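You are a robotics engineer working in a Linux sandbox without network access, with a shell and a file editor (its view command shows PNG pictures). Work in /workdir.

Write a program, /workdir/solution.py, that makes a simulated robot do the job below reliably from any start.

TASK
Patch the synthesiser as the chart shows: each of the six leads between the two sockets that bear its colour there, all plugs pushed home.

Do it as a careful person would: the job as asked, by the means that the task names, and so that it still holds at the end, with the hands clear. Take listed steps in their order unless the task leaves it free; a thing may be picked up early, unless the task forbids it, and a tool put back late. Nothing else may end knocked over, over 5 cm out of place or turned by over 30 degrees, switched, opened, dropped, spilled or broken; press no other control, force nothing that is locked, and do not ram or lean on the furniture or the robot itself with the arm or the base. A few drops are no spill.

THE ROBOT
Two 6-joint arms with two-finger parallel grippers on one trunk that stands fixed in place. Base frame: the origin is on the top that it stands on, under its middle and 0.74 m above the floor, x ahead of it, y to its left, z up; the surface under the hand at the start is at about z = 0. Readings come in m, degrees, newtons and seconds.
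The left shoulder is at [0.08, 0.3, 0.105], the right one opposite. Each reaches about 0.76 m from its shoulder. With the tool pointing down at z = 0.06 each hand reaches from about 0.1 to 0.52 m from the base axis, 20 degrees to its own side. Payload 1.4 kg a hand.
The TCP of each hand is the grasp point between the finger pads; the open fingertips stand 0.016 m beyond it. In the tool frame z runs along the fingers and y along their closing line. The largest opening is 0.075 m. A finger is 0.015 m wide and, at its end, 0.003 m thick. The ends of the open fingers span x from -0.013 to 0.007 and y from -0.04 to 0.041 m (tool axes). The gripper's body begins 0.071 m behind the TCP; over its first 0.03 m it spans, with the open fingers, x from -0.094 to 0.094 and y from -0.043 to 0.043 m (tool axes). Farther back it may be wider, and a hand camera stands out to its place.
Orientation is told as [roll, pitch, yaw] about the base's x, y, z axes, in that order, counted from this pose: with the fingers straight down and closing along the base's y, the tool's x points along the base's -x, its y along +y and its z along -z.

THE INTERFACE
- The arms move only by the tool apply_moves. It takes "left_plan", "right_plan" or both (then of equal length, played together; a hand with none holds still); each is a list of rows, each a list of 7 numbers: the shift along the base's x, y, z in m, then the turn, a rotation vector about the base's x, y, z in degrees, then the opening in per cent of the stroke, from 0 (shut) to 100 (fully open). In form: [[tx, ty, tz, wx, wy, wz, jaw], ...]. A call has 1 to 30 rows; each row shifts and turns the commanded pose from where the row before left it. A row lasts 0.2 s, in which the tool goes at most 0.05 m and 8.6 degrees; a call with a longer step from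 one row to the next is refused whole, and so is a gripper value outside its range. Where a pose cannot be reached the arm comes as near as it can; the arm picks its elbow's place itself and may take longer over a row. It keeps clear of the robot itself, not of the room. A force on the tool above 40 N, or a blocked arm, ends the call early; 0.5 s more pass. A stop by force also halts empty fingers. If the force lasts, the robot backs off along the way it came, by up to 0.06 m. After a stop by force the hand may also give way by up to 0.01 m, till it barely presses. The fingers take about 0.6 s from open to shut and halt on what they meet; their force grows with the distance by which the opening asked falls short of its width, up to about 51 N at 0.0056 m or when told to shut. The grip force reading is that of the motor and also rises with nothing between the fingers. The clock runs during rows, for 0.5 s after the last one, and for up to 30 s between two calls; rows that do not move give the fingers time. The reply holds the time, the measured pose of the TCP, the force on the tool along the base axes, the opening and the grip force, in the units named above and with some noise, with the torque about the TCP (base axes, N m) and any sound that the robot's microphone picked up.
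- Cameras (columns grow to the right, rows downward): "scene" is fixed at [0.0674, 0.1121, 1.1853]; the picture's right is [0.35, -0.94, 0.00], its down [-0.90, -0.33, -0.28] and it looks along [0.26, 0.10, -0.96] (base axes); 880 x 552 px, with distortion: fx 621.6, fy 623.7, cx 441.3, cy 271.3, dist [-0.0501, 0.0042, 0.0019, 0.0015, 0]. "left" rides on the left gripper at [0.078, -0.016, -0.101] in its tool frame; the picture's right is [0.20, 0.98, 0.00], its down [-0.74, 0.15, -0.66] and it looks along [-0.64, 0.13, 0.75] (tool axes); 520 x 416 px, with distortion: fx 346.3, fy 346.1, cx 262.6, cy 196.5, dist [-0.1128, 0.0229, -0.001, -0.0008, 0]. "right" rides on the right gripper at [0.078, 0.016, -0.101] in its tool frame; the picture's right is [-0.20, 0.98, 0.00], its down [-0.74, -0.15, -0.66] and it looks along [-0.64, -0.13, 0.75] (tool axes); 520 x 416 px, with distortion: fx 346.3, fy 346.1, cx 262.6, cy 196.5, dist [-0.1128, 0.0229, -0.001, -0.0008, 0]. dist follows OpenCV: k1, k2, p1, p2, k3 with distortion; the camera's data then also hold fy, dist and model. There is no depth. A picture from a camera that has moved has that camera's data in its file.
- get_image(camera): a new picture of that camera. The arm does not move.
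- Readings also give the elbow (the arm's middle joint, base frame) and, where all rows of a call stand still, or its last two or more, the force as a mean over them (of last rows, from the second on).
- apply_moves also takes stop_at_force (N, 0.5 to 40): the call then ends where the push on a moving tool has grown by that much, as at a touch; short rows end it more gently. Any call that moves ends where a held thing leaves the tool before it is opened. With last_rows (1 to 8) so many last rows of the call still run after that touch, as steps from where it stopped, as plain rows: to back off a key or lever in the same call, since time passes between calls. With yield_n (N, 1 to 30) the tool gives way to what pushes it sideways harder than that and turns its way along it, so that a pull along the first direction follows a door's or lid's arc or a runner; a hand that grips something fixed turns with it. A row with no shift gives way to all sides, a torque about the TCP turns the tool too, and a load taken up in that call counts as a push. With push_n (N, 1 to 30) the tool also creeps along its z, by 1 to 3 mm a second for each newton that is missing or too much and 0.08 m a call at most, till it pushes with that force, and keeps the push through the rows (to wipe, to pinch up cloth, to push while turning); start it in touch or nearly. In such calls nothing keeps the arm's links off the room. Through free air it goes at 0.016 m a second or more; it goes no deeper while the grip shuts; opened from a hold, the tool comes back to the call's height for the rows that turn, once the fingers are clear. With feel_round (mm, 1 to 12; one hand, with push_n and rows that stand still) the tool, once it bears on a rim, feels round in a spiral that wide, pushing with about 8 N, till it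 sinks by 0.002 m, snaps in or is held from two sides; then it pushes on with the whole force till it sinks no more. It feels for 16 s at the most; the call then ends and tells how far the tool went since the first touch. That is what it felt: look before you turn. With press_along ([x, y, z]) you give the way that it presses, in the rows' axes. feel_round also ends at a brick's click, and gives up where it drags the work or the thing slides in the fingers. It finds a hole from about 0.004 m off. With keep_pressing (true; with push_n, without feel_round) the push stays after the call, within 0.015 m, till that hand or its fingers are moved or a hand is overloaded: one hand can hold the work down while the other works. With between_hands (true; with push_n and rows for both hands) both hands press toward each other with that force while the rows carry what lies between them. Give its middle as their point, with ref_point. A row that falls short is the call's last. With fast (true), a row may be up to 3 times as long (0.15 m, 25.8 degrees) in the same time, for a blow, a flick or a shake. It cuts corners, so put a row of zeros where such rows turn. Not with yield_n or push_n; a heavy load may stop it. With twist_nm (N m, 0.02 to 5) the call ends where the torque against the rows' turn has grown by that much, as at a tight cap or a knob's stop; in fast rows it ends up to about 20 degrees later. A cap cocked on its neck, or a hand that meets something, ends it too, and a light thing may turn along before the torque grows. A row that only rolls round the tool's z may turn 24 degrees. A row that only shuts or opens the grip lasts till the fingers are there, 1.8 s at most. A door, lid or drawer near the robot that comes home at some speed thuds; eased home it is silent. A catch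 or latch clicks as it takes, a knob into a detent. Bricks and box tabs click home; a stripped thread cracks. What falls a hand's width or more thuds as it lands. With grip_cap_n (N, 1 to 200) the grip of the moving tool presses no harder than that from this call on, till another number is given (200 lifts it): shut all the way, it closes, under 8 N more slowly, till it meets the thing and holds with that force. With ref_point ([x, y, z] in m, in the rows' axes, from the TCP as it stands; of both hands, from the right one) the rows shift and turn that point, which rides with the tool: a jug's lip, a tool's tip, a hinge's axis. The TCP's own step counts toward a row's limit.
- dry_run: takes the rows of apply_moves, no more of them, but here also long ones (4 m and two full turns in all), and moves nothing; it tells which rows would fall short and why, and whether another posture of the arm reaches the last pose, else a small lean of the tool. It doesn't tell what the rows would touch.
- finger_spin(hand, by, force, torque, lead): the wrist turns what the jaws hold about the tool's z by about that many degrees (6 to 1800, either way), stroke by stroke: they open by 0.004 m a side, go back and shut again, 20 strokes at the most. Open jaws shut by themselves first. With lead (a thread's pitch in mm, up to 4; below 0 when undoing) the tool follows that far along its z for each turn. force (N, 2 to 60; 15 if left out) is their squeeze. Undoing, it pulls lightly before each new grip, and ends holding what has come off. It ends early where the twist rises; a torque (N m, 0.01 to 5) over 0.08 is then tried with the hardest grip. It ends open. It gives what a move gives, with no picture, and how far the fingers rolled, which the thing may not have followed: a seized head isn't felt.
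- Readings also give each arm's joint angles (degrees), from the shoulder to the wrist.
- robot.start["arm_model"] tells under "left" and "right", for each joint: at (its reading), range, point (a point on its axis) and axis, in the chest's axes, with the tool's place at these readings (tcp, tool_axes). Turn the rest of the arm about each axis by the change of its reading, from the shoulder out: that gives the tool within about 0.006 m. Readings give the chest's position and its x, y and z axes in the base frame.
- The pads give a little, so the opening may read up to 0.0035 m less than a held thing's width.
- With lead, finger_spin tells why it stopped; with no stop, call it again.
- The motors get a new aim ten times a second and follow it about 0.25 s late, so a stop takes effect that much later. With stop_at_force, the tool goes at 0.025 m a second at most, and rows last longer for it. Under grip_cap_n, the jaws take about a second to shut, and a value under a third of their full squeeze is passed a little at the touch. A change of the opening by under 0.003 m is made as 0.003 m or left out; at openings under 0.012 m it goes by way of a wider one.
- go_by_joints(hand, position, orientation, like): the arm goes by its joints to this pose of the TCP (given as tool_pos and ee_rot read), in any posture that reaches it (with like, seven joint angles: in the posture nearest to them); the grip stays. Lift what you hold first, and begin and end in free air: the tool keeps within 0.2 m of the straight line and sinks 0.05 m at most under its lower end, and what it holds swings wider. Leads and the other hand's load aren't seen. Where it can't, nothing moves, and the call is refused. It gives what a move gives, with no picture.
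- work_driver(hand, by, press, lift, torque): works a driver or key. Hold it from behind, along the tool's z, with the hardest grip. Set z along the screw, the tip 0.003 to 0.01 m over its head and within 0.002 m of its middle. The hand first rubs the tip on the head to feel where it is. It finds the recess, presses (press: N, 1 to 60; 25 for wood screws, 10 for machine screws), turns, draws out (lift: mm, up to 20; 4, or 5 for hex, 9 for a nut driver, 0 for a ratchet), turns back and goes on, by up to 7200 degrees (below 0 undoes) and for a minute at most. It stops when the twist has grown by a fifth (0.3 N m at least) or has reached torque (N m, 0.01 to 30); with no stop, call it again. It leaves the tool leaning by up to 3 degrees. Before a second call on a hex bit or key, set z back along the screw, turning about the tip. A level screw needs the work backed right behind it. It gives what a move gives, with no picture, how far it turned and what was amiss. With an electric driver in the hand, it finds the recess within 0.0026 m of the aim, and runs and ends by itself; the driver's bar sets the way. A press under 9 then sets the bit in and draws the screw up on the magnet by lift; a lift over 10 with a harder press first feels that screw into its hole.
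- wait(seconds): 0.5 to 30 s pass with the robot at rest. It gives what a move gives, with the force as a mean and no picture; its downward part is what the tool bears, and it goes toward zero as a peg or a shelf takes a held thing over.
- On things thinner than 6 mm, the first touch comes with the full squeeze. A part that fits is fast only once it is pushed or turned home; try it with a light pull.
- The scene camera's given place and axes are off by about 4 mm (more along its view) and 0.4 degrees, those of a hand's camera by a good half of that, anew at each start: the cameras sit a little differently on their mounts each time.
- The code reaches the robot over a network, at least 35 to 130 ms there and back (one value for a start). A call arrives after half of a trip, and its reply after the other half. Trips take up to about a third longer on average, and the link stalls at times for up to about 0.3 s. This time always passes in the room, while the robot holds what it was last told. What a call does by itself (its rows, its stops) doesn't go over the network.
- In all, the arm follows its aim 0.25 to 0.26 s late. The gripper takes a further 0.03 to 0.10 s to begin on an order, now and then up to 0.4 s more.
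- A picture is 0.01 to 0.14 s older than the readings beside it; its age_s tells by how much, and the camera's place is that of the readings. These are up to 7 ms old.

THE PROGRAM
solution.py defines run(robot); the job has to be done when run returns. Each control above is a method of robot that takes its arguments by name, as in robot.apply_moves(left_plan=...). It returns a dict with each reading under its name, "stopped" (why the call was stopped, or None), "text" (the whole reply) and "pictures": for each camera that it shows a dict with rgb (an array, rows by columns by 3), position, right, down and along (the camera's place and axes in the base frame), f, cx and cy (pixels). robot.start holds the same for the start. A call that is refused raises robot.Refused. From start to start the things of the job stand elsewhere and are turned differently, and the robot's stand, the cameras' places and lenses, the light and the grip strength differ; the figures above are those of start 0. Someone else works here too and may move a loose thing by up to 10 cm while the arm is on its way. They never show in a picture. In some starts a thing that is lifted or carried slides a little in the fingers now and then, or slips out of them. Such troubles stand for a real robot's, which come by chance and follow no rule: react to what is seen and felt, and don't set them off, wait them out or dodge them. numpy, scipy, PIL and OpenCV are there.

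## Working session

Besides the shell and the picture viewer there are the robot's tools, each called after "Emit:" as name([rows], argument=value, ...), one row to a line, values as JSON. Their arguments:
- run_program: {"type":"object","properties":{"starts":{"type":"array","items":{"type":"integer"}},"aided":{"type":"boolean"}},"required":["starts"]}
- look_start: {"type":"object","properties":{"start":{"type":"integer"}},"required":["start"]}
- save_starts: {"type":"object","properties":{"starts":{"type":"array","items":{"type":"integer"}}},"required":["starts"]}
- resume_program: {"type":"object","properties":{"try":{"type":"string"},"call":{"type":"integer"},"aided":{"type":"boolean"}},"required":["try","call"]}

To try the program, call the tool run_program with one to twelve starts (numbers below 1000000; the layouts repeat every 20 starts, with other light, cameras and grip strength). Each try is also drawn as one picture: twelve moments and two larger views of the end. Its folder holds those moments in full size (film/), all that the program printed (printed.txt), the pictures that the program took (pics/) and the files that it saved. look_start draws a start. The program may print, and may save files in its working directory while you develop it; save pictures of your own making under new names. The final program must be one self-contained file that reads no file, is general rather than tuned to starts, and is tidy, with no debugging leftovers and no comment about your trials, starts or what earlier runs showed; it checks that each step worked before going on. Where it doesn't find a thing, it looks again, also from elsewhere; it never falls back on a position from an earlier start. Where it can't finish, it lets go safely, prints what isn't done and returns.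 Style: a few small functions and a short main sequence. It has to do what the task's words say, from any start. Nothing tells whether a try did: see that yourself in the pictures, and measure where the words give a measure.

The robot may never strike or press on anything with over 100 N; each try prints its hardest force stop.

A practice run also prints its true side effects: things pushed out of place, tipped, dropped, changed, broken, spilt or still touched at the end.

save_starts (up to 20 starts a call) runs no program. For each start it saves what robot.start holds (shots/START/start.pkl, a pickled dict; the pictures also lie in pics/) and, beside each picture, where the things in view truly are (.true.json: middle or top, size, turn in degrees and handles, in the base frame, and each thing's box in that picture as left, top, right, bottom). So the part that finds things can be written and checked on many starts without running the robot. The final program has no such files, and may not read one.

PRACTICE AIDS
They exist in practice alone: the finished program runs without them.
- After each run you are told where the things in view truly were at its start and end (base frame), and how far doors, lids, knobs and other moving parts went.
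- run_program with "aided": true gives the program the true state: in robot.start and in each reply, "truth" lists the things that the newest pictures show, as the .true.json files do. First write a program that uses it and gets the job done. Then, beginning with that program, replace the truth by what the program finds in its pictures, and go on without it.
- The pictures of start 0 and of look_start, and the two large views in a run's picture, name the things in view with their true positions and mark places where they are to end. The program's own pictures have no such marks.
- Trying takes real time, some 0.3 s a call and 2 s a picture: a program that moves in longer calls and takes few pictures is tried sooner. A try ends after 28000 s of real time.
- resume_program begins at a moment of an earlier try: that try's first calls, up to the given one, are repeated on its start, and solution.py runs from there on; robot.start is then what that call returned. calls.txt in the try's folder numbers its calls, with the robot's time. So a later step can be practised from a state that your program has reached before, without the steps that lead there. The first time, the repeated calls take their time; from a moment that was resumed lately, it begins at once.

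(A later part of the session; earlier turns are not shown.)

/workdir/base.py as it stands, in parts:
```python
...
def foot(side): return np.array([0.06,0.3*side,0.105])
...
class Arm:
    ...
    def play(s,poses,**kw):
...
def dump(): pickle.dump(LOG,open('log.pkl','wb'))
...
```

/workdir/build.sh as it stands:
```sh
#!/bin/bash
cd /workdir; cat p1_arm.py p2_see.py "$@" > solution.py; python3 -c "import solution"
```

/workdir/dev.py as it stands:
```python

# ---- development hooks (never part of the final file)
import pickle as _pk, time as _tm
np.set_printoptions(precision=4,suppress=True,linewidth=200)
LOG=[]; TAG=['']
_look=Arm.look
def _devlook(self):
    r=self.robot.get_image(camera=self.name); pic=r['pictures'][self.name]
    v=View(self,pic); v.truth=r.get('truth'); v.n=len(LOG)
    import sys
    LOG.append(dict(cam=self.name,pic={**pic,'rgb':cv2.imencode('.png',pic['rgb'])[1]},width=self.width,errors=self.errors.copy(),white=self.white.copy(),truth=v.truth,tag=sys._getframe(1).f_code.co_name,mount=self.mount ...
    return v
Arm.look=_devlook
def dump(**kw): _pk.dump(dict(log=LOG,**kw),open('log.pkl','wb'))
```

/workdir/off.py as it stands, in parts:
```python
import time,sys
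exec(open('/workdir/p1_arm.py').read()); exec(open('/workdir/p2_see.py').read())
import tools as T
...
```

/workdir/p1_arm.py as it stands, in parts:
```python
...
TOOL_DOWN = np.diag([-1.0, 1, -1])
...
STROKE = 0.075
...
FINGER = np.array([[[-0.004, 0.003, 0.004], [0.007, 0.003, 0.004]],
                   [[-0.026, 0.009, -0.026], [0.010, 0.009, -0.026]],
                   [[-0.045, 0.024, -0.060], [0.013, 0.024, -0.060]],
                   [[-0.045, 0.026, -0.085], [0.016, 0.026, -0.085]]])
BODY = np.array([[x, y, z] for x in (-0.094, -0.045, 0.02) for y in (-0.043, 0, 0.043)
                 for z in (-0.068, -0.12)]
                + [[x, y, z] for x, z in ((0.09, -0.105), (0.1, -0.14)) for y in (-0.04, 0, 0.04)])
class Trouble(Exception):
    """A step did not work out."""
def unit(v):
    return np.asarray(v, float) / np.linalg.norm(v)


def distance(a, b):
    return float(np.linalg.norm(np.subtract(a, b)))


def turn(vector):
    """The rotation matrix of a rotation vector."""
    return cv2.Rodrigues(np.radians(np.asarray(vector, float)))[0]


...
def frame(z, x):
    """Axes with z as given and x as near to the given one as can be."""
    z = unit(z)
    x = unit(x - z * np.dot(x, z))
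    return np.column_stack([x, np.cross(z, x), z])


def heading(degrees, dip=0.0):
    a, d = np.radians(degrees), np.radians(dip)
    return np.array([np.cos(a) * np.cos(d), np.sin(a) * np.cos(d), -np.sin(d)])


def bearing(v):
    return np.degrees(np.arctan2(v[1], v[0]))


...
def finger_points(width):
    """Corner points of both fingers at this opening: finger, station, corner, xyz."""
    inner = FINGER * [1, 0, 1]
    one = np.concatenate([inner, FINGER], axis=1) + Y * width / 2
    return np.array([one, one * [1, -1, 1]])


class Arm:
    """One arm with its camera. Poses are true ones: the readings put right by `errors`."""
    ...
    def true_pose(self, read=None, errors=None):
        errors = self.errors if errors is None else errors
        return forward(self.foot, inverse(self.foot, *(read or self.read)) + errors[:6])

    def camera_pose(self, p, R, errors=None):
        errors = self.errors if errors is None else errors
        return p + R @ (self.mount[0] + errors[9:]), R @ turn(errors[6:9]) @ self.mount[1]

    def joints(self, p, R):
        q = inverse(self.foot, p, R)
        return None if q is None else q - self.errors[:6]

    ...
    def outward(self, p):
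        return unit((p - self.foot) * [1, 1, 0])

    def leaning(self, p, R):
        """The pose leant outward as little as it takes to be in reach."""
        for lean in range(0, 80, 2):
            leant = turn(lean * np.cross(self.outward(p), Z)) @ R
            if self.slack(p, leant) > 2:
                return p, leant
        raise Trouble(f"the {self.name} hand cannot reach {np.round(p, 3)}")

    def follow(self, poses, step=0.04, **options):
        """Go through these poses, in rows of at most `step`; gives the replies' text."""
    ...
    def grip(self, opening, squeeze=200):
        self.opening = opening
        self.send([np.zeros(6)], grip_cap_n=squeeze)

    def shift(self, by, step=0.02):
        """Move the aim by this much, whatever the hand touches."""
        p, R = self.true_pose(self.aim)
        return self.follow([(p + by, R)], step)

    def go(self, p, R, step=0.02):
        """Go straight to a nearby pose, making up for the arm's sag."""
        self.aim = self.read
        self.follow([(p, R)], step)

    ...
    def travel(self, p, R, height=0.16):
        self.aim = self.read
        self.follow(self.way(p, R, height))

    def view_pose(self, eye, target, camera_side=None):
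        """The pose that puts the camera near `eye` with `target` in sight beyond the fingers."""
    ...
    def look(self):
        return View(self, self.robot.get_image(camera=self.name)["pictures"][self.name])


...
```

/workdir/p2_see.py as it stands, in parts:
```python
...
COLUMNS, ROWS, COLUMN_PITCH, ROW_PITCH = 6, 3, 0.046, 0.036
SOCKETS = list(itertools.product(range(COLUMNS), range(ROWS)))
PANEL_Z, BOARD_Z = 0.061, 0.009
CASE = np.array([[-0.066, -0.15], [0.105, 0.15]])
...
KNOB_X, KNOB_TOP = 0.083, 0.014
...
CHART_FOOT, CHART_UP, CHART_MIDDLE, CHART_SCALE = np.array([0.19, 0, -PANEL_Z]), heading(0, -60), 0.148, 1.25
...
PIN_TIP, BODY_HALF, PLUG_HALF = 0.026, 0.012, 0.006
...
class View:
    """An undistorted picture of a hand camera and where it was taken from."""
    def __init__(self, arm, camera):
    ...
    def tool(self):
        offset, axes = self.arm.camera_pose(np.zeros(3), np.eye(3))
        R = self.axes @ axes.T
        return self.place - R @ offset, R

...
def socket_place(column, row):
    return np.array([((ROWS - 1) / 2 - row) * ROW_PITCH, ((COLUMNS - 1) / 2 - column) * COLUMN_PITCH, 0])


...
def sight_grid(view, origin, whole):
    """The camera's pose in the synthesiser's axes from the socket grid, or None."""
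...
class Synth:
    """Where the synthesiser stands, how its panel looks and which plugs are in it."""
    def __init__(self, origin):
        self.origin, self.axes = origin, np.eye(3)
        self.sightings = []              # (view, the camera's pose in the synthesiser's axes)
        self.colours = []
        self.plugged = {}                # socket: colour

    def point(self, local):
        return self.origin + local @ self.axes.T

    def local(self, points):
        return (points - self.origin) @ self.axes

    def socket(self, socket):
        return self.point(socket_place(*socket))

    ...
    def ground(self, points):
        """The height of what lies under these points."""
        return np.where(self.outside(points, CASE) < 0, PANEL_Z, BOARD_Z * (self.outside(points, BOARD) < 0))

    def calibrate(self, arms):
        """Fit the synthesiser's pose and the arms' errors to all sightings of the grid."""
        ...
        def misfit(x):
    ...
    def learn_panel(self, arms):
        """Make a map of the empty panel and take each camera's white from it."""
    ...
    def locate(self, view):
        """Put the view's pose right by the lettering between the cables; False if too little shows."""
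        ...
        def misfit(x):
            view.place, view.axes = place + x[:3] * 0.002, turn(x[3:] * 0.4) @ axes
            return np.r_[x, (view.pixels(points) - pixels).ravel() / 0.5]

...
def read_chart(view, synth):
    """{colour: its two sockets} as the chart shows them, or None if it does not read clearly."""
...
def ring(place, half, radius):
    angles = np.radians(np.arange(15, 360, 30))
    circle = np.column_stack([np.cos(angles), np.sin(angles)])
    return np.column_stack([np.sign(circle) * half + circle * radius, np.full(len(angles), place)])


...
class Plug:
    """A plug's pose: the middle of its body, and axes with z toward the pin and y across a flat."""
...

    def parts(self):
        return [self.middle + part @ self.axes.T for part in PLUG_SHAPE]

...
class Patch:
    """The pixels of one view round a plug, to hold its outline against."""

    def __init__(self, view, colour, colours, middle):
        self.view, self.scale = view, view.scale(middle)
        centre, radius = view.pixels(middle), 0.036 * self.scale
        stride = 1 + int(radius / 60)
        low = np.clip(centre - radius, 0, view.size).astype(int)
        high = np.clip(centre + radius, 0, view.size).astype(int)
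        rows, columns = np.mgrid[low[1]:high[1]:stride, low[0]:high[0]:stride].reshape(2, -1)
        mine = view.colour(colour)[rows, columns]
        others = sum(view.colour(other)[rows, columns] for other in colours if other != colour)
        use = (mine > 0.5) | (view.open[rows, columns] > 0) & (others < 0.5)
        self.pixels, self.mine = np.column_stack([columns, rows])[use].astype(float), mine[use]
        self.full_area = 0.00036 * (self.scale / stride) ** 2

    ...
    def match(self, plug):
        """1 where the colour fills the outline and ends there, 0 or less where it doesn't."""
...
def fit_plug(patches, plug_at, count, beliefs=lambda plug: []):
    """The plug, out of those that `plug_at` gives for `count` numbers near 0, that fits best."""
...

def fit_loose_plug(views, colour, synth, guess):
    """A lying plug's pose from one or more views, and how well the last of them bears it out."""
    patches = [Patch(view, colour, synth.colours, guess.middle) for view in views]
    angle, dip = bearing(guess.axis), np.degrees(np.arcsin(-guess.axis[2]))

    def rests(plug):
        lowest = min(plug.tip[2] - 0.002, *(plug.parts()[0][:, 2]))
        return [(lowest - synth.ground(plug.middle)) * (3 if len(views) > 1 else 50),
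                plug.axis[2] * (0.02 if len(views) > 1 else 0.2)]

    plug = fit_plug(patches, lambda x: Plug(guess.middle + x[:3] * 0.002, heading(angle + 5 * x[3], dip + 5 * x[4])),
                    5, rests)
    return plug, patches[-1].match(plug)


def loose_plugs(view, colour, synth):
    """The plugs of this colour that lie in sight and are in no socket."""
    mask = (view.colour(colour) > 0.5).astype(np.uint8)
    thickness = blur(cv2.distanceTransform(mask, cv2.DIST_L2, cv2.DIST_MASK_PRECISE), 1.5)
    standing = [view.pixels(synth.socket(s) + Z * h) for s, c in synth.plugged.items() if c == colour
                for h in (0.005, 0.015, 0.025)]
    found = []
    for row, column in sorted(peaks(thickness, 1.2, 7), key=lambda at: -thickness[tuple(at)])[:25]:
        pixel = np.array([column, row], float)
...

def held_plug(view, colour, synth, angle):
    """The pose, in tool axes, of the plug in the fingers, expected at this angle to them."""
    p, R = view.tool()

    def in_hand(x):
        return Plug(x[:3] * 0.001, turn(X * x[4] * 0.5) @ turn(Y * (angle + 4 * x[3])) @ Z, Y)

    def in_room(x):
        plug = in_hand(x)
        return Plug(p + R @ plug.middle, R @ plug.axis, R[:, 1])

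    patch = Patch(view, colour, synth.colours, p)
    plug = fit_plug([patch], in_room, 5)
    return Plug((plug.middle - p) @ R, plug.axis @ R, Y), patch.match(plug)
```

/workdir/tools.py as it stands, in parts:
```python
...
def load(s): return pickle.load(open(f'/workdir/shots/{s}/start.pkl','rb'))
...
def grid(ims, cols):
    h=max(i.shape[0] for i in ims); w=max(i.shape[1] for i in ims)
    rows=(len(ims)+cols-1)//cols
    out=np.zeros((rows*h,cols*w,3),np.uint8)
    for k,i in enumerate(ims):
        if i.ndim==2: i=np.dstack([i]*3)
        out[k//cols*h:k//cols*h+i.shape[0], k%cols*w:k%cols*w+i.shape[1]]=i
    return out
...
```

View /workdir/tmp/s.png

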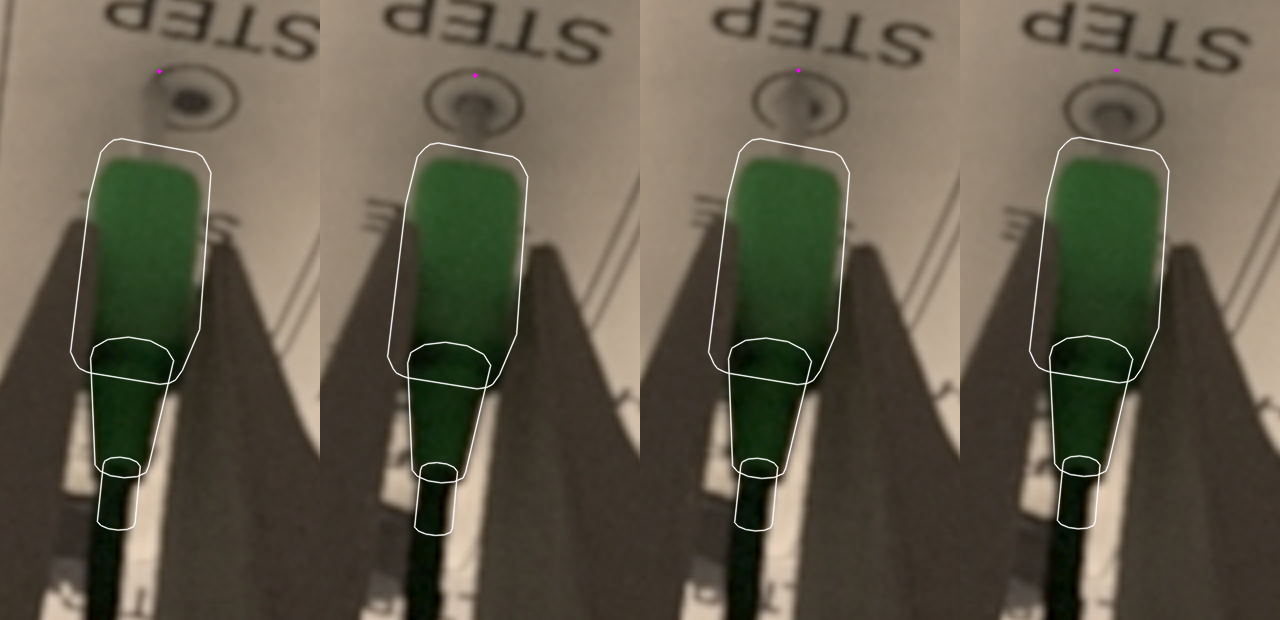

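```bash
cd /workdir
python3 - <<'E'
s=open('p1_arm.py').read()
s=s.replace('''        """The pose leant outward as little as it takes to be in reach."""
        for lean in range(0, 80, 2):''','''        """The pose leant outward or inward as little as it takes to be in reach."""
        for lean in sorted(range(-40, 80, 2), key=abs):''')
open('p1_arm.py','w').write(s)
s=open('p2_see.py').read()
a=s.index('def fit_loose_plug'); b=s.index('def loose_plugs')
s=s[:a]+'''def fit_loose_plug(views, colour, synth, guess):
    """A lying plug's pose from one or more views, and how well the worst of them bears it out."""
    patches = [Patch(view, colour, synth.colours, guess.middle) for view in views]

    def rests(plug):
        lowest = min(plug.tip[2] - 0.002, *(plug.parts()[0][:, 2]))
        return [(lowest - synth.ground(plug.middle)) * (3 if len(views) > 1 else 50),
                plug.axis[2] * (0.02 if len(views) > 1 else 0.2)]

    plug = fit_plug(patches, lambda x: guess.moved(x[:3] * 0.002, 5 * x[3], 5 * x[4]), 5, rests)
    return plug, min(patch.match(plug) for patch in patches)


def refit_level(view, colour, synth, guess):
    """The plug's place and heading from a close view, at the height and slope known before."""
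    patch = Patch(view, colour, synth.colours, guess.middle)
    starts = [guess.moved(np.array([x, y, 0]) * 0.004) for x, y in itertools.product(range(-2, 3), repeat=2)]
    start = min(starts, key=lambda plug: np.square(patch.misfit(plug, 4)).sum())
    plug = fit_plug([patch], lambda x: start.moved(np.r_[x[:2] * 0.002, 0], 5 * x[2]), 3)
    return plug, patch.match(plug)


'''+s[b:]
s=s.replace('''    def parts(self):
        return [self.middle''','''    def moved(self, shift, swing=0.0, dip=0.0):
        return Plug(self.middle + shift, heading(bearing(self.axis) + swing, dip - np.degrees(np.arcsin(self.axis[2]))))

    def carried(self, p, R):
        """This plug, given in tool axes, with the tool at this pose."""
        return Plug(p + R @ self.middle, R @ self.axis, R[:, 1])

    def angle(self):
        """The angle from the fingers to this plug, given in tool axes; above 0 toward the camera."""
        return np.degrees(np.arctan2(self.axis[0], self.axis[2]))

    def parts(self):
        return [self.middle''')
s=s.replace("def __init__(self, view, colour, colours, middle):","def __init__(self, view, colour, colours, middle, held=False):")
s=s.replace("use = (mine > 0.5) | (view.open[rows, columns] > 0) & (others < 0.5)","use = (mine > 0.5) | ((view.open[rows, columns] > 0) | held) & (others < 0.5)")
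a=s.index('def held_plug')
s=s[:a]+'''def in_fingers(angle, middle=(0, 0, 0)):
    return Plug(middle, turn(Y * angle) @ Z, Y)


def held_plug(view, colour, synth, guess, play, on_panel=False):
    """The plug in the fingers, in tool axes. `play` is how far (m, degrees) it may be from the guess."""
    p, R = view.tool()
    patch = Patch(view, colour, synth.colours, p, held=True)

    def plug_at(x):
        return in_fingers(guess.angle() + 4 * x[3], guess.middle + x[:3] * 0.002).carried(p, R)

    def in_hand(plug):
        return Plug((plug.middle - p) @ R, plug.axis @ R, Y)

    def beliefs(plug):
        held = in_hand(plug)
        return 0.03 * np.r_[(held.middle - guess.middle) / play[0], (held.angle() - guess.angle()) / play[1],
                            on_panel * synth.local(plug.tip)[2] / 0.0003]

    plug = fit_plug([patch], plug_at, 4, beliefs)
    return in_hand(plug), patch.match(plug)
'''
open('p2_see.py','w').write(s)
E
cat > p3_plan.py <<'E'


# Plans. A plug is best pushed home at UPRIGHT to the fingers; pressed to a wall it stops at WALL_SLANT.
UPRIGHT, WALL_SLANT = 20, 19
OPEN, HOVER, TETHER = 0.026, 0.04, 0.25
WORK_ANGLES = (20, 30, 40, 50, 55, 60, 65, 70, 75, -20, -30, -40, -45, -50, -55, -60)
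CARRY_ANGLES = (60, 75, 90, 105, 120, 135, -45, -60, -75, -90, -105, -120)
WALL_SPOTS = ([(np.array([x, side * CASE[1, 1], -0.024]), side * Y) for x in (-0.04, 0, 0.04) for side in (1, -1)]
              + [(np.array([CASE[0, 0], y, -0.024]), -X) for y in (-0.092, -0.046, 0, 0.046, 0.092)])


def fixtures(synth):
    """Points on the case, its knobs and plugs, the chart and the pole between the arms."""
    top = np.array([[x, y, 0] for x in np.linspace(*CASE[:, 0], 18) for y in np.linspace(*CASE[:, 1], 31)])
    rim = top[(top[:, :2] == CASE[:, None]).any((0, 2))]
    knobs = [ring(KNOB_TOP, 0, 0.012) + socket_place(column, 0) * Y + KNOB_X * X for column in range(COLUMNS)]
    plugs = [ring(z, 0, radius) + socket_place(*socket) for socket in synth.plugged
             for z, radius in ((0.012, 0.007), (0.024, 0.007), (0.04, 0.003))]
    chart = [CHART_FOOT + CHART_UP * up + Y * y for up in np.arange(0, 0.3, 0.03) for y in np.arange(-0.22, 0.23, 0.04)]
    pole = [ring(z, 0, 0.06) for z in np.arange(0.01, 0.4, 0.04)]
    return np.concatenate([synth.point(np.concatenate([rim, rim - 0.025 * Z, *knobs, *plugs, chart])), *pole])


def clearance(synth, things, p, R, opening):
    """How far the gripper stays off these points and, but for its fingertips, off the ground."""
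    x, y, z = ((things - p) @ R).T
    back, front, thickness = (np.interp(-z, -FINGER[:, 0, 2], a) for a in (*FINGER[:, :, 0].T, FINGER[:, 0, 1]))
    solids = ([back - x, x - front, abs(y) - opening / 2 - thickness, z - 0.004, -0.085 - z],
              [-0.094 - x, x - 0.02, abs(y) - 0.043, z + 0.068, -0.2 - z],
              [-x, x - 0.1, abs(y) - 0.04, z + 0.1, -0.15 - z])
    outline = p + np.concatenate([BODY, finger_points(opening)[:, 1:].reshape(-1, 3)]) @ R.T
    return min(*(np.max(sides, axis=0).min() for sides in solids), (outline[:, 2] - synth.ground(outline)).min())


def risk(arm, synth, things, poses, opening):
    """0 for poses well in reach and clear of things, more near the limits, infinite beyond them."""
    slack = min(arm.slack(*pose) for pose in poses)
    gap = min(clearance(synth, things, *pose, opening) for pose in poses) if slack > 2 else 0
    if gap < 0.002:
        return np.inf
    return max(0, 1 - slack / 8) + 2 * max(0, 1 - gap / 0.012)


def grip_axes(axis, angle, lean=0):
    """The tool's axes for a grip from above at this angle to a plug."""
    down = turn(axis * lean) @ unit(axis * axis[2] - Z)
    return frame(axis * np.cos(np.radians(angle)) + down * abs(np.sin(np.radians(angle))), np.sign(angle) * axis)


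def grips(arm, synth, things, plug, angles):
    """The ways to take this plug as (cost, angle, lean), best first."""
    found = []
    for angle, lean in itertools.product(angles, (0, -12, 12, -24, 24)):
        R = grip_axes(plug.axis, angle, lean)
        poses = [(plug.middle - R[:, 2] * back, R) for back in (0, HOVER)]
        effort = abs(angle - UPRIGHT) / 40 if angles is WORK_ANGLES else abs(abs(angle) - 90) / 60
        found.append((risk(arm, synth, things, poses, OPEN) + effort + (lean / 20) ** 2, angle, lean))
    return sorted(grip for grip in found if grip[0] < np.inf)


def pivot_path(synth, held, spot, normal, slant, lean):
    """Poses that set the pin on a wall and roll the plug round it till it stands UPRIGHT in the fingers."""
    side = np.sign(held.angle() - UPRIGHT)
    down, poses = turn(normal * lean) @ -Z, []
    for share, press in ((0, -0.015), (0, 0), (0.1, 0.007), (0.25, 0.011), (0.5, 0.013), (0.75, 0.014), (1, 0.016)):
        tilt = np.radians(slant + (WALL_SLANT - slant) * share)
        axis = down * np.cos(tilt) - normal * np.sin(tilt)
        R = frame(axis, -side * normal) @ turn(-Y * (held.angle() + (UPRIGHT - held.angle()) * share))
        poses.append((spot - axis * PIN_TIP - R @ held.middle - normal * press, R, normal * max(press, 0)))
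    return [(synth.point(p), synth.axes @ R, synth.axes @ give) for p, R, give in poses]


def best_pivot(arm, synth, held, anchor, tethered):
    """The best path to a wall, near the lead's other end, and that wall's normal."""
    things, plans = fixtures(synth), []
    things = things[things[:, 2] > PANEL_Z + 0.005]
    for (spot, normal), slant, lean in itertools.product(WALL_SPOTS, (45, 55, 65), (0, -12, 12, -24, 24)):
        path = pivot_path(synth, held, spot, normal, slant, lean)
        way = distance(synth.point(spot)[:2], anchor[:2])
        if min(arm.slack(p, R) for p, R, _ in path) > 2 and not (tethered and way > TETHER):
            cost = risk(arm, synth, things, [(p + give, R) for p, R, give in path[1::2]], 2 * PLUG_HALF)
            plans.append((cost + 6 * way + (lean / 24) ** 2 + (slant - 45) / 40, path, synth.axes @ normal))
    cost, path, normal = min(plans, key=lambda plan: plan[0], default=(np.inf, None, None))
    if cost == np.inf:
        raise Trouble("no wall is in reach to stand the plug up")
    return [(p, R) for p, R, _ in path], normal


def push_axes(arm, synth, held, socket):
    """The tool's axes that hold the plug square over this socket."""
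    things, target, plans = fixtures(synth), synth.socket(socket), []
    for swing in range(-60, 61, 15):
        R = frame(-synth.axes[:, 2], turn(Z * swing) @ -arm.outward(target)) @ turn(-Y * held.angle())
        poses = [(target + Z * z - R @ held.tip, R) for z in (-0.014, 0.015)]
        plans.append((risk(arm, synth, things, poses, 0.022) + (swing / 60) ** 2, R))
    cost, R = min(plans, key=lambda plan: plan[0])
    if cost == np.inf:
        raise Trouble("the socket is out of reach with the plug held so")
    return R


def laying_places(arm, synth):
    """Poses in front of and beside the synthesiser where this arm takes a plug well, with their costs."""
    things, places = fixtures(synth), []
    for x, y, angle in itertools.product((-0.14, -0.11), (-0.24, -0.19, -0.14, -0.07, 0.07, 0.2), range(0, 360, 30)):
        middle = synth.point(np.array([x, y, 0])) * [1, 1, 0] + Z * (BOARD_Z + PLUG_HALF)
        costs = []
        for swing in (0, -20, 20):
            R = grip_axes(heading(angle + swing), 65 if (heading(angle) @ arm.outward(middle)) < 0.3 else -50)
            costs.append(risk(arm, synth, things, [(middle - R[:, 2] * back, R) for back in (0, HOVER)], OPEN))
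        if costs[0] < np.inf:
            places.append((np.mean(np.minimum(costs, 4)), Plug(middle, heading(angle))))
    return places


def best_ferry(arms, synth, things, plug, anchor):
    """How to move a plug to where the first arm takes it well: (cost, arm, angle, lean, pose to let go at)."""
    plans, places = [], laying_places(arms[0], synth)
    for arm in arms:
        for cost, angle, lean in grips(arm, synth, things, plug, CARRY_ANGLES)[:8]:
            for place_cost, place in places:
                if anchor is not None and distance(anchor, place.middle) > TETHER:
                    continue
                R = grip_axes(place.axis, angle)
                total = (cost + place_cost + 4 * distance(plug.middle, place.middle) + 0.6 * distance(plug.axis, place.axis)
                         + risk(arm, synth, things, [(place.middle + Z * z, R) for z in (0, HOVER)], OPEN))
                plans.append((total, arm, angle, lean, (place.middle, R)))
    return min(plans, key=lambda plan: plan[0], default=(np.inf,))
E
cat > t8.py <<'E'
from off import *
exec(open('p3_plan.py').read())
class Rb: pass
import json
for n in range(20):
    r=Rb(); r.start=T.load(n); L,R=Arm(r,'left'),Arm(r,'right')
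    tr={}
    import glob
    for f in glob.glob(f'shots/{n}/pics/*.true.json'):
        j=json.load(open(f)); j=j if isinstance(j,list) else j.get('things',j)
        for t in j:
            if t['name'].endswith('plug'): tr[tuple(t['centre'])]=t
    ys=[t for t in tr.values() if t['name']=='yellow plug']
    if len(ys)<2: print(n,'no yellow'); continue
    o=max(ys,key=lambda t:t['centre'][1])['centre']; s=Synth(np.array([o[0]+0.1135,o[1]-0.327,PANEL_Z]))
    t0=time.time(); out=[]
    th=fixtures(s)
    for t in sorted(tr.values(),key=lambda t:t['name']):
        p=Plug(np.array(t['centre']),heading(180))
        g=grips(L,s,th,p,WORK_ANGLES)
        if g: out.append(f"{t['name'][0]}:{g[0][1]},{g[0][2]}({g[0][0]:.1f})")
        else:
            f=best_ferry((L,R),s,th,p,None)
            out.append(f"{t['name'][0]}:F"+(f"{f[1].name[0]}{f[2]}({f[0]:.1f})" if f[0]<np.inf else 'NONE'))
    print(n,s.origin[:2],' '.join(out),round(time.time()-t0,1))
    bad=[]
    for al in (20,12,28):
        for so in SOCKETS:
            try: push_axes(L,s,in_fingers(al),so)
            except Trouble: bad.append((al,so))
    pv=[]; t0=time.time()
    for al in (60,75,-45,-60):
        for an in (-0.25,0.25):
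            try:
                path,nrm=best_pivot(L,s,in_fingers(al),s.origin+[-0.05,an,0],False); pv.append('LFR'[1-int(round(nrm[1]))])
            except Trouble: pv.append('-')
    print('    ',bad,''.join(pv),round(time.time()-t0,1))
E
python3 t8.py
```

```text
0 [0.3425 0.284 ] b:Fr105(3.5) b:Fr105(3.5) g:70,0(1.2) g:65,0(1.2) p:Fr105(3.8) p:Fr105(4.0) r:Fr90(2.7) r:Fr90(2.8) y:75,0(1.4) y:70,0(1.3) 4.2
     [] RLRLFFFF 3.0
1 no yellow
2 [0.3485 0.285 ] b:Fr90(2.8) b:Fr90(2.9) g:70,0(1.2) g:70,0(1.2) o:70,0(1.4) p:Fr90(3.2) p:Fr90(3.4) r:Fl105(2.3) r:Fr90(2.7) y:75,0(1.4) y:75,0(1.4) 3.9
     [] RLRLFFFF 3.5
3 [0.3165 0.14  ] b:Fr90(3.4) b:Fr90(3.5) g:60,0(1.0) o:75,0(1.9) p:Fr90(3.7) p:Fr90(3.8) r:Fr90(3.1) r:Fr90(3.2) y:60,0(1.1) y:60,0(1.1) 3.6
     [] RLRLFLFL 3.5
4 [0.3025 0.135 ] b:Fr90(3.5) b:Fr90(3.6) g:60,0(1.0) g:60,0(1.0) p:Fr90(3.6) p:Fr90(3.7) r:Fr90(3.2) r:Fr90(3.3) y:60,0(1.0) y:60,0(1.0) 3.5
     [] RLRLFLFL 3.3
5 [0.3425 0.191 ] b:Fr105(2.7) b:Fr105(2.8) g:65,0(1.1) g:65,0(1.1) p:Fr90(2.3) p:Fr90(2.4) r:Fr90(2.1) r:Fr90(2.1) y:70,0(1.2) y:65,0(1.1) 3.3
     [] RLRLFLFL 4.2
6 [0.3665 0.29  ] b:Fl105(2.6) b:Fl105(2.7) g:75,0(1.4) g:70,0(1.2) p:Fr105(3.7) p:Fr105(3.8) r:Fr105(3.3) r:Fr105(3.4) y:65,-12(1.5) y:75,0(1.4) 4.8
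     [] RLRLFFFF 4.1
7 [0.3425 0.091 ] b:Fr105(2.7) b:Fr105(2.8) g:65,0(1.1) g:65,0(1.1) p:Fr90(2.6) p:Fr105(3.0) r:Fr90(1.9) r:Fr90(2.0) y:65,0(1.1) y:65,0(1.1) 4.5
     [] RLRLFLFL 4.5
8 no yellow
9 [0.3015 0.289 ] b:75,24(4.1) b:Fr90(1.5) g:65,0(1.1) g:60,0(1.0) p:Fr90(1.8) p:Fr90(1.9) r:Fr90(2.0) r:Fr90(1.8) y:70,0(1.2) y:65,0(1.1) 4.1
     [] RLRLFFFF 3.9
10 [0.3315 0.236 ] b:Fr90(2.8) b:Fr90(2.9) g:65,0(1.1) g:65,0(1.1) p:Fr90(3.2) p:Fr90(3.3) r:Fr90(2.9) r:Fr90(3.0) y:70,0(1.2) y:65,0(1.2) 4.3
     [] RLRLFFFF 4.5
11 [0.3125 0.187 ] b:Fr90(2.8) b:Fr90(2.9) g:60,0(1.0) g:60,0(1.0) p:Fr90(3.0) p:Fr90(3.2) r:Fr90(3.0) r:Fr90(3.1) y:65,0(1.1) y:60,0(1.1) 4.7
     [] RLRLFLFL 4.0
12 no yellow
13 no yellow
14 [0.3285 0.186 ] b:Fr90(2.7) b:Fr90(2.8) g:65,0(1.1) g:65,0(1.1) o:65,12(1.5) p:Fr90(3.0) p:Fr90(3.1) r:Fr90(2.4) r:Fr90(2.5) y:65,0(1.1) y:65,0(1.1) 3.5
     [] RLRLFLFL 3.3
15 [0.3665 0.19  ] b:Fr105(2.7) b:Fr105(2.8) g:70,0(1.2) g:70,0(1.2) p:Fr90(2.4) p:Fr90(2.5) r:Fr90(2.1) r:Fr90(2.1) y:70,0(1.2) y:70,0(1.2) 4.1
     [] RLRLFLFL 4.0
16 no yellow
17 [0.3405 0.187 ] b:Fr105(2.8) b:Fr105(2.9) g:65,0(1.1) g:65,0(1.1) p:Fr105(3.2) p:Fr105(3.3) r:Fr105(2.6) r:Fr90(2.4) y:65,0(1.2) y:65,0(1.1) 4.2
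     [] RLRLFLFL 3.7
18 [0.3455 0.19  ] b:Fr90(2.3) b:Fr90(2.5) g:65,0(1.1) g:65,0(1.1) p:Fr105(3.0) p:Fr105(3.0) r:Fr90(1.8) r:Fr90(2.0) y:70,0(1.2) y:65,0(1.2) 4.7
     [] RLRLFLFL 3.3
19 [0.3275 0.133 ] b:Fr105(3.5) b:Fr105(3.6) g:65,0(1.1) g:65,0(1.1) p:Fr90(3.1) p:Fr90(3.3) r:Fr90(2.8) r:Fr90(2.9) y:65,0(1.1) y:65,0(1.1) 3.5
     [] RLRLFLFL 4.8
```

```bash
cd /workdir && cat > p4_job.py <<'E'


# Where the cameras go to see the grid and the chart, from the grid's middle, and the wrist's roll there.
GRID_VIEWS = {"left": [((-0.06, 0.05, 0.33), 100), ((-0.05, 0.1, 0.22), 100), ((-0.1, -0.02, 0.22), 50),
                       ((-0.13, 0.03, 0.2), None), ((-0.1, 0.08, 0.22), -50), ((-0.04, -0.08, 0.22), -100),
                       ((-0.05, 0.04, 0.26), -100), ((-0.1, 0, 0.35), -100), ((-0.1, 0, 0.3), 60)],
              "right": [((-0.05, -0.17, 0.3), 100), ((-0.1, -0.16, 0.22), 50), ((0, -0.22, 0.2), None),
                        ((-0.02, -0.17, 0.22), -50), ((-0.08, -0.16, 0.27), -100), ((-0.12, -0.1, 0.3), 100),
                        ((-0.05, -0.12, 0.3), -100)]}
CHART_VIEWS = [((-0.14, 0, 0.27), None), ((-0.16, 0.05, 0.33), None), ((-0.12, 0.1, 0.3), 60), ((-0.12, -0.06, 0.3), -60)]


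class Patcher:
    """Both arms at work on the synthesiser."""

    def __init__(self, robot):
        self.left, self.right = self.arms = Arm(robot, "left"), Arm(robot, "right")
        self.synth = Synth(np.array([0.33, 0.19, PANEL_Z]))
        self.last_seen = {}              # colour: where its loose end is thought to be

    def rest(self, arm):
        side = np.sign(arm.foot[1])
        p = np.array([0.22, 0.45 * side, 0.22])
        if distance(arm.true_pose()[0], p) > 0.05:
            arm.travel(p, turn(Z * 45 * side) @ turn(-Y * 30) @ TOOL_DOWN)

    def use(self, arm):
        self.rest(self.right if arm is self.left else self.left)

    def look_at(self, arm, target, eye, roll=None):
        self.use(arm)
        things = fixtures(self.synth)
        for lift in np.arange(0, 0.2, 0.03):
            p, R = arm.view_pose(eye + Z * lift, target, roll)
            if p[2] > self.synth.ground(p) + 0.07 and clearance(self.synth, things, p, R, STROKE) > 0.025:
                break
        arm.travel(p, R)
        return arm.look()

    def survey(self, arm, wanted):
        """Calibrate this arm on the socket grid."""
        synth = self.synth
        for eye, roll in GRID_VIEWS[arm.name] * 2:
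            view = self.look_at(arm, synth.origin - Y * 0.03 * (arm is self.right), synth.origin + eye, roll)
            sighting = sight_grid(view, synth.origin, not synth.sightings)
            if sighting:
                if not synth.sightings:
                    synth.origin = np.r_[(view.place - sighting[0])[:2], PANEL_Z]
                synth.sightings.append((view, sighting))
                synth.calibrate(self.arms)
                wanted -= 1
                if not wanted:
                    return
        raise Trouble(f"the {arm.name} camera did not find the sockets")

    def chart(self):
        synth = self.synth
        for eye, roll in CHART_VIEWS:
            view = self.look_at(self.left, synth.point(CHART_FOOT + CHART_UP * 0.19), synth.origin + eye, roll)
            leads = read_chart(view, synth)
            if leads:
                synth.colours = list(leads)
                return leads
        raise Trouble("the chart could not be read")

    def find(self, colour):
        """A view from above and the loose plugs of this colour in it."""
        synth = self.synth
        spots = [np.array([0.43, -0.2, 0]), np.array([0.43, -0.42, 0])]
        spots += [synth.point(np.array([x, y, -PANEL_Z])) for x, y in
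                  ((-0.05, 0.27), (-0.08, -0.25), (-0.1, 0), (0.05, 0), (0.08, -0.25), (0.08, 0.27))]
        spots += [np.array([0.25, -0.3, 0]), np.array([0.58, -0.3, 0])]
        hint = self.last_seen.get(colour)
        if hint is not None:
            spots = [hint] + sorted(spots, key=lambda spot: distance(spot, hint))
        for way, spot in itertools.product((1, -1), spots):
            arm = self.left if distance(spot[:2], self.left.foot[:2]) < 0.5 and spot[1] > -0.15 else self.right
            roll = 100 * way * np.sign(arm.joints(*arm.true_pose())[5])
            view = self.look_at(arm, spot, spot * [1, 1, 0] + Z * 0.35, roll)
            self.remember(view)
            plugs = loose_plugs(view, colour, synth)
            if plugs:
                return view, plugs
        raise Trouble("no loose plug of this lead was found")

    def remember(self, view):
        """Note where the leads lie that are still to be plugged."""
        for colour in set(self.synth.colours) - set(self.synth.plugged.values()) - set(self.last_seen):
            plugs = loose_plugs(view, colour, self.synth)
            if plugs:
                self.last_seen[colour] = np.mean([plug.middle for plug in plugs], axis=0)

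    def measure(self, first, colour, plug):
        """The plug's pose, with its height and slope, from a second view at a slant."""
        arm, synth = first.arm, self.synth

        def worth(side):
            eye = arm.camera_pose(*arm.view_pose(plug.middle + side * 0.17 + Z * 0.21, plug.middle))[0]
            ray = unit(eye - plug.middle)
            line = plug.middle + np.outer(np.arange(0.005, 0.1, 0.005), ray)
            hidden = (synth.ground(line - 0.01 * side) > line[:, 2] - 0.01).any() and plug.middle[2] < PANEL_Z
            return min(distance(ray, unit(first.place - plug.middle)), 0.6) - 0.4 * abs(ray @ plug.axis) - hidden

        side = max((turn(Z * swing) @ -arm.outward(plug.middle) for swing in (0, -45, 45, -90, 90)), key=worth)
        second = self.look_at(arm, plug.middle, plug.middle + side * 0.17 + Z * 0.21)
        better, match = fit_loose_plug([first, second], colour, synth, plug)
        return better if match > 0.5 else plug

    def take(self, arm, colour, plug, angle, lean):
        """Grip and lift a plug; gives its pose in the fingers."""
        self.use(arm)
        R = grip_axes(plug.axis, angle, lean)
        arm.grip(OPEN)
        arm.travel(plug.middle - R[:, 2] * HOVER, R)
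        plug, match = refit_level(arm.look(), colour, self.synth, plug)
        if match < 0.4:
            raise Trouble("the plug is not where it was seen")
        R = grip_axes(plug.axis, angle, lean)
        arm.go(plug.middle - R[:, 2] * 0.014, R)
        arm.go(plug.middle - Z * 0.002, R, 0.008)
        arm.grip(0)
        arm.shift(Z * 0.025)
        if not 0.009 < arm.width < 0.013:
            raise Trouble(f"the fingers closed to {arm.width} m, not on a plug")
        held, match = held_plug(arm.look(), colour, self.synth, in_fingers(angle), (0.003, 5))
        if match < 0.4:
            raise Trouble("the plug is not in the fingers")
        return held

    def release(self, arm):
        arm.grip(OPEN - 0.004)
        p, R = arm.true_pose()
        arm.aim = arm.read
        arm.follow([arm.leaning(p + (Z - R[:, 2]) * rise / 2, R) for rise in (0.02, 0.04)], 0.02)

    def fetch(self, colour, anchor):
        """Get a loose plug of this lead into the left hand, moving it nearer first if need be."""
        synth = self.synth
        for _ in range(4):
            view, plugs = self.find(colour)
            things = fixtures(synth)
            plugs.sort(key=lambda plug: (min(grips(self.left, synth, things, plug, WORK_ANGLES), default=(9,))[0],
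                                         distance(plug.middle, self.left.foot)))
            plug = self.measure(view, colour, plugs[0])
            things = np.concatenate([things] + [other.parts()[0] for other in plugs[1:]])
            self.last_seen[colour] = plugs[-1].middle
            ways = grips(self.left, synth, things, plug, WORK_ANGLES)
            if ways and ways[0][0] < 3:
                return self.take(self.left, colour, plug, *ways[0][1:])
            cost, *plan = best_ferry(self.arms, synth, things, plug, anchor)
            if cost == np.inf and ways:
                return self.take(self.left, colour, plug, *ways[0][1:])
            if cost == np.inf:
                raise Trouble("neither hand can get at the plug")
            arm, angle, lean, (p, R) = plan
            self.take(arm, colour, plug, angle, lean)
            arm.travel(p + Z * 0.02, R, 0.1)
            arm.go(p, R, 0.008)
            self.release(arm)
            self.last_seen[colour] = p
        raise Trouble("the plug does not stay where it is laid")

    def stand_up(self, colour, held, anchor):
        """Turn the plug in the left fingers till it is nearly in line with them."""
        arm = self.left
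        for _ in range(3):
            if abs(held.angle() - UPRIGHT) < 8:
                return held
            path, normal = best_pivot(arm, self.synth, held, arm.true_pose()[0] if anchor is None else anchor, anchor is not None)
            arm.travel(*path[0])
            arm.go(*path[0])
            arm.grip(0, 3)
            arm.follow(path[1:], 0.004)
            arm.grip(0)
            arm.shift(normal * 0.04)
            held, match = held_plug(arm.look(), colour, self.synth, in_fingers(UPRIGHT, held.middle), (0.003, 8))
            if match < 0.4:
                raise Trouble("the plug is not in the fingers")
        raise Trouble("the plug does not turn in the fingers")

    def sight_tip(self, colour, held, on_panel=False):
        """The plug in the left fingers and the place of its pin's tip, by the panel's lettering."""
        view = self.left.look()
        self.synth.locate(view)
        held, match = held_plug(view, colour, self.synth, held, (0.003, 5) if on_panel else (0.0005, 0.5), on_panel)
        if match < 0.4:
            raise Trouble("the plug is not in the fingers")
        return held, held.carried(*view.tool()).tip

    def steer(self, colour, held, target):
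        """Bring the pin down on `target`, correcting the way by sight, and press lightly."""
        arm = self.left
        for height in (0.004, 0.002):
            held, tip = self.sight_tip(colour, held)
            if distance(tip[:2], target[:2]) < 0.0007 and tip[2] < target[2] + 0.005:
                break
            arm.shift(target + Z * height - tip)
        else:
            held, tip = self.sight_tip(colour, held)
        arm.shift(target - Z * 0.007 - tip, 0.003)
        return held

    def push_home(self, colour, held, socket):
        arm, synth = self.left, self.synth
        target, R = synth.socket(socket), push_axes(arm, synth, held, socket)
        beside = target + R[:, 1] * 0.011
        arm.travel(beside + Z * 0.015 - R @ held.tip, R)
        arm.go(beside + Z * 0.012 - R @ held.tip, R)
        held, tip = self.sight_tip(colour, held)
        arm.shift(beside - Z * 0.008 - tip, 0.005)
        held, tip = self.sight_tip(colour, held, on_panel=True)
        for offset in (0, 0, -0.0015, 0.0015, -0.003, 0.003):
            R = push_axes(arm, synth, held, socket)
            aim = target + unit(R[:, 0] * [1, 1, 0]) * offset
            arm.shift(Z * 0.015)
            arm.go(aim + Z * 0.008 - R @ held.tip, R)
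            held = self.steer(colour, held, aim)
            pressed, tip = self.sight_tip(colour, held)
            if tip[2] < target[2] - 0.002:
                for _ in range(7):
                    if "snap" in arm.shift(-Z * 0.004, 0.002):
                        arm.shift(-Z * 0.001)
                        arm.shift(Z * (arm.read[0][2] - arm.aim[0][2] + 0.002))
                        return
                raise Trouble("the plug did not snap in")
            held, tip = self.sight_tip(colour, held, on_panel=True)
        raise Trouble("the pin did not find the socket")

    def set_down(self):
        """Let go of whatever a hand holds, just above the board."""
        for arm in self.arms:
            if arm.opening == 0 and arm.width > 0.003:
                p, R = arm.true_pose()
                arm.aim = arm.read
                arm.follow([arm.leaning(p + Z * 0.03, R)])
                spot = min((self.synth.point(np.array([-0.12, y, BOARD_Z - PANEL_Z + 0.03])) for y in (-0.2, -0.1, 0, 0.1, 0.2)),
                           key=lambda spot: distance(spot, p))
                arm.travel(*arm.leaning(spot, frame(-Z, -arm.outward(spot))))
            if arm.opening < OPEN + 0.001:
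                self.release(arm)

    def plug_in(self, colour, socket):
        synth = self.synth
        anchor = next((synth.socket(other) for other, c in synth.plugged.items() if c == colour), None)
        for _ in range(5):
            try:
                held = self.stand_up(colour, self.fetch(colour, anchor), anchor)
                self.push_home(colour, held, socket)
                synth.plugged[socket] = colour
                self.release(self.left)
                return True
            except Trouble as trouble:
                print(f"Socket {socket}: {trouble}.")
                self.set_down()
        return False


def run(robot):
    job = Patcher(robot)
    job.survey(job.left, 7)
    job.synth.learn_panel(job.arms[:1])
    leads = job.chart()
    job.survey(job.right, 5)
    job.synth.learn_panel(job.arms)
    for colour, sockets in sorted(leads.items(), key=lambda lead: np.sum(lead[1], axis=0)[0]):
        job.find(colour)
        for socket in sorted(sockets, key=lambda socket: distance(job.synth.socket(socket), job.last_seen[colour])):
            job.plug_in(colour, socket)
    for arm in job.arms:
        job.rest(arm)
E
cat > dev.py <<'E'


# ---- development hooks (never part of the final file)
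import pickle as _pk, time as _tm, sys as _sys, traceback as _tb
np.set_printoptions(precision=4,suppress=True,linewidth=200)
LOG=[]; EV=[]; JOB=[]; CALLS=[0]; T0=_tm.time(); SIMT=[0]
def cname(c):
    h=np.angle(c,deg=True)%360
    return min({'red':28,'orange':54,'yellow':79,'green':170,'blue':245,'purple':305}.items(),key=lambda kv:abs(kv[1]-h))[0]
def ev(*a): EV.append(f"{SIMT[0]:6.1f} c{CALLS[0]} v{len(LOG)-1} "+' '.join(str(x) for x in a))
class _Robot:
    def __init__(s,r): s.r=r; s.start=r.start; s.Refused=r.Refused
    def __getattr__(s,n):
        f=getattr(s.r,n)
        def g(**k):
            CALLS[0]+=1; r=f(**k); SIMT[0]=r.get('time',SIMT[0]); s.last=r
            if n=='apply_moves':
                x=[l for l in r['text'].split('\n') if not l.startswith(('left_','right_','chest','time')) and 'allow a turn' not in l and l.strip()]
                if x or r['stopped']: ev('  !',r['stopped'],str(x)[:200])
            return r
        return g
def _devlook(self):
    r=self.robot.get_image(camera=self.name); pic=r['pictures'][self.name]
    v=View(self,pic); v.truth=r.get('truth'); v.n=len(LOG)
    f=_sys._getframe(1); tag=f.f_code.co_name+'<'+f.f_back.f_code.co_name
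    s=JOB[0].synth
    LOG.append(dict(cam=self.name,pic={**pic,'rgb':cv2.imencode('.png',pic['rgb'])[1]},width=self.width,errors=self.errors.copy(),white=self.white.copy(),truth=v.truth,tag=tag,mount=self.mount,foot=self.foot,plugged=dict(s.plugged),call=CALLS[0],force=r[self.name+'_ft_force']))
    return v
Arm.look=_devlook
def _mm(v): return (np.asarray(v)*1000).round(1)
def _pl(p): return f"{_mm(p.middle).round()} h{bearing(p.axis):.0f} d{-np.degrees(np.arcsin(p.axis[2])):.0f}"
def _wrap(name,fmt,obj=None):
    f=getattr(obj,name) if obj else globals()[name]
    def g(*a,**k):
        r=f(*a,**k); t=fmt(r,*a,**k)
        if t: ev(name,t)
        return r
    if obj: setattr(obj,name,g)
    else: globals()[name]=g
def _held(r,view,colour,synth,guess,play,on_panel=False):
    LOG[view.n].update(colour=colour,guess=(guess.middle,guess.angle()),held=(r[0].middle,r[0].angle()),on_panel=on_panel,pose=(view.place,view.axes),located=getattr(view,'located',None))
    p=r[0].carried(*view.tool()); loc=synth.local(p.tip); so=min(SOCKETS,key=lambda s:distance(socket_place(*s),loc))
    return f"{cname(colour)} {_mm(r[0].middle)} a{r[0].angle():.0f} m{r[1]:.2f}"+(f" tip{so}{_mm(loc-socket_place(*so))} tilt{np.degrees(np.arccos(-p.axis@synth.axes[:,2])):.0f} loc={view.located} F{LOG[view.n]['force'][2]}"+(' PANEL' if on_panel else '') if hasattr(view,'located') else '')
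_wrap('held_plug',_held)
_wrap('locate',lambda r,s,v:setattr(v,'located',r),Synth)
_wrap('loose_plugs',lambda r,v,c,s:r and cname(c)+' '+'; '.join(map(_pl,r)))
_wrap('fit_loose_plug',lambda r,vs,c,s,g:len(vs)>1 and _pl(r[0])+f' m{r[1]:.2f}')
_wrap('refit_level',lambda r,*a:_pl(r[0])+f' m{r[1]:.2f}')
_wrap('read_chart',lambda r,*a:str(r and {cname(c):s for c,s in r.items()}))
_wrap('best_pivot',lambda r,arm,s,*a:f"{_mm(s.local(r[0][-1][0])).round()} n{r[1].round()}")
_wrap('best_ferry',lambda r,*a:f"{r[0]:.1f}"+(f" {r[1].name} a{r[2]} l{r[3]} to {_mm(r[4][0]).round()}" if len(r)>1 else ''))
_wrap('take',lambda r,s,arm,c,p,a,l:f"{arm.name} a{a} l{l} w{arm.width}",Patcher)
_wrap('plug_in',lambda r,s,c,so:f"===== {cname(c)} {so} {r} real {_tm.time()-T0:.0f}",Patcher)
_init=Patcher.__init__
def _i(s,r): _init(s,r); JOB.append(s)
Patcher.__init__=_i
_print=print
def print(*a): ev('PRINT',*a); _print(f'[{SIMT[0]:.0f}s v{len(LOG)-1}]',*a)
_run=run
def run(robot):
    try: _run(_Robot(robot))
    except Exception: print(_tb.format_exc()[-700:])
    finally:
        j=JOB[0]; s=j.synth
        _pk.dump(dict(log=LOG,origin=s.origin,axes=s.axes,map=getattr(s,'map',None),colours=s.colours,errors={a.name:a.errors for a in j.arms},white={a.name:a.white for a in j.arms}),open('log.pkl','wb'))
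        open('ev.txt','w').write('\n'.join(EV)+'\n')
        _print('plugged',len(s.plugged),'views',len(LOG),'calls',CALLS[0],'real',round(_tm.time()-T0))
E
cat > lim.py <<'E'
_pi=Patcher.plug_in; _n=[0]
def _lim(s,c,so):
    _n[0]+=1
    if _n[0]>LIMIT: raise SystemError('limit')
    return _pi(s,c,so)
Patcher.plug_in=_lim
E
echo "LIMIT=2" > tmp/l.py; ./build.sh p3_plan.py p4_job.py dev.py tmp/l.py lim.py
```

```text
(no output)
```

Emit:
run_program(starts=[18], aided=true)

```text
start 18: the program ran to its end; ended at 11 s after 4 calls; force stops 0; side effects: none; picture: runs/015_start18/film.png
truly, at the start (base frame, m): red lead middle [0.491, -0.19, 0.003]; red plug middle [0.383, -0.188, 0.006], turned 98.0 degrees; red plug middle [0.388, -0.223, 0.006], turned 98.0 degrees; yellow lead middle [0.339, 0.502, 0.012]; yellow plug middle [0.232, 0.517, 0.015], turned 91.0 degrees; yellow plug middle [0.232, 0.482, 0.015], turned 91.0 degrees; blue lead middle [0.581, -0.237, 0.003]; blue plug middle [0.474, -0.258, 0.006], turned 111.0 degrees; blue plug middle [0.487, -0.291, 0.006], turned 111.0 degrees; green lead middle [0.34, 0.432, 0.012]; green plug middle [0.233, 0.447, 0.015], turned 91.0 degrees; green plug middle [0.233, 0.412, 0.015], turned 91.0 degrees; purple lead middle [0.603, -0.427, 0.003]; purple plug middle [0.515, -0.363, 0.006], turned 63.0 degrees; purple plug middle [0.5, -0.394, 0.006], turned 63.0 degrees; orange lead middle [0.349, -0.028, 0.012]
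truly, at the end (base frame, m): red lead middle [0.491, -0.19, 0.003]; red plug middle [0.383, -0.188, 0.006], turned 98.0 degrees; red plug middle [0.388, -0.223, 0.006], turned 98.0 degrees; yellow lead middle [0.339, 0.502, 0.012]; yellow plug middle [0.232, 0.517, 0.015], turned 91.0 degrees; yellow plug middle [0.232, 0.482, 0.015], turned 91.0 degrees; blue lead middle [0.581, -0.237, 0.003]; blue plug middle [0.474, -0.258, 0.006], turned 111.0 degrees; blue plug middle [0.487, -0.291, 0.006], turned 111.0 degrees; green lead middle [0.34, 0.432, 0.012]; green plug middle [0.233, 0.447, 0.015], turned 91.0 degrees; green plug middle [0.233, 0.412, 0.015], turned 91.0 degrees; purple lead middle [0.603, -0.427, 0.003]; purple plug middle [0.515, -0.363, 0.006], turned 63.0 degrees; purple plug middle [0.5, -0.394, 0.006], turned 63.0 degrees; orange lead middle [0.349, -0.028, 0.012]
[11s v-1] on.py", line 881, in look_at
    return arm.look()
           ~~~~~~~~^^
  File "solution.py", line 1140, in _devlook
    LOG.append(dict(cam=self.name,pic={**pic,'rgb':cv2.imencode('.png',pic['rgb'])[1]},width=self.width,errors=self.errors.copy(),white=self.white.copy(),truth=v.truth,tag=tag,mount=self.mount,foot=self.foot,plugged=dict(s.plugged),call=CALLS[0],force=r[self.name+'_ft_force']))
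                                                                                                                                                                                                                                                            ~^^^^^^^^^^^^^^^^^^^^^^^
KeyError: 'left_ft_force'

plugged 0 views 0 calls 4 real 6
```

```bash
cd /workdir && python3 - <<'E'
s=open('dev.py').read()
s=s.replace("force=r[self.name+'_ft_force']","force=FORCE.get(self.name)").replace("LOG=[];","FORCE={}; LOG=[];")
s=s.replace("            if n=='apply_moves':\n","            if n=='apply_moves':\n                FORCE.update({a:r[a+'_ft_force'] for a in ('left','right')})\n")
open('dev.py','w').write(s)
E
./build.sh p3_plan.py p4_job.py dev.py tmp/l.py lim.py; wc -l solution.py p?_*.py
```

```text
  1188 solution.py
   231 p1_arm.py
   484 p2_see.py
   128 p3_plan.py
   270 p4_job.py
  2301 total
```

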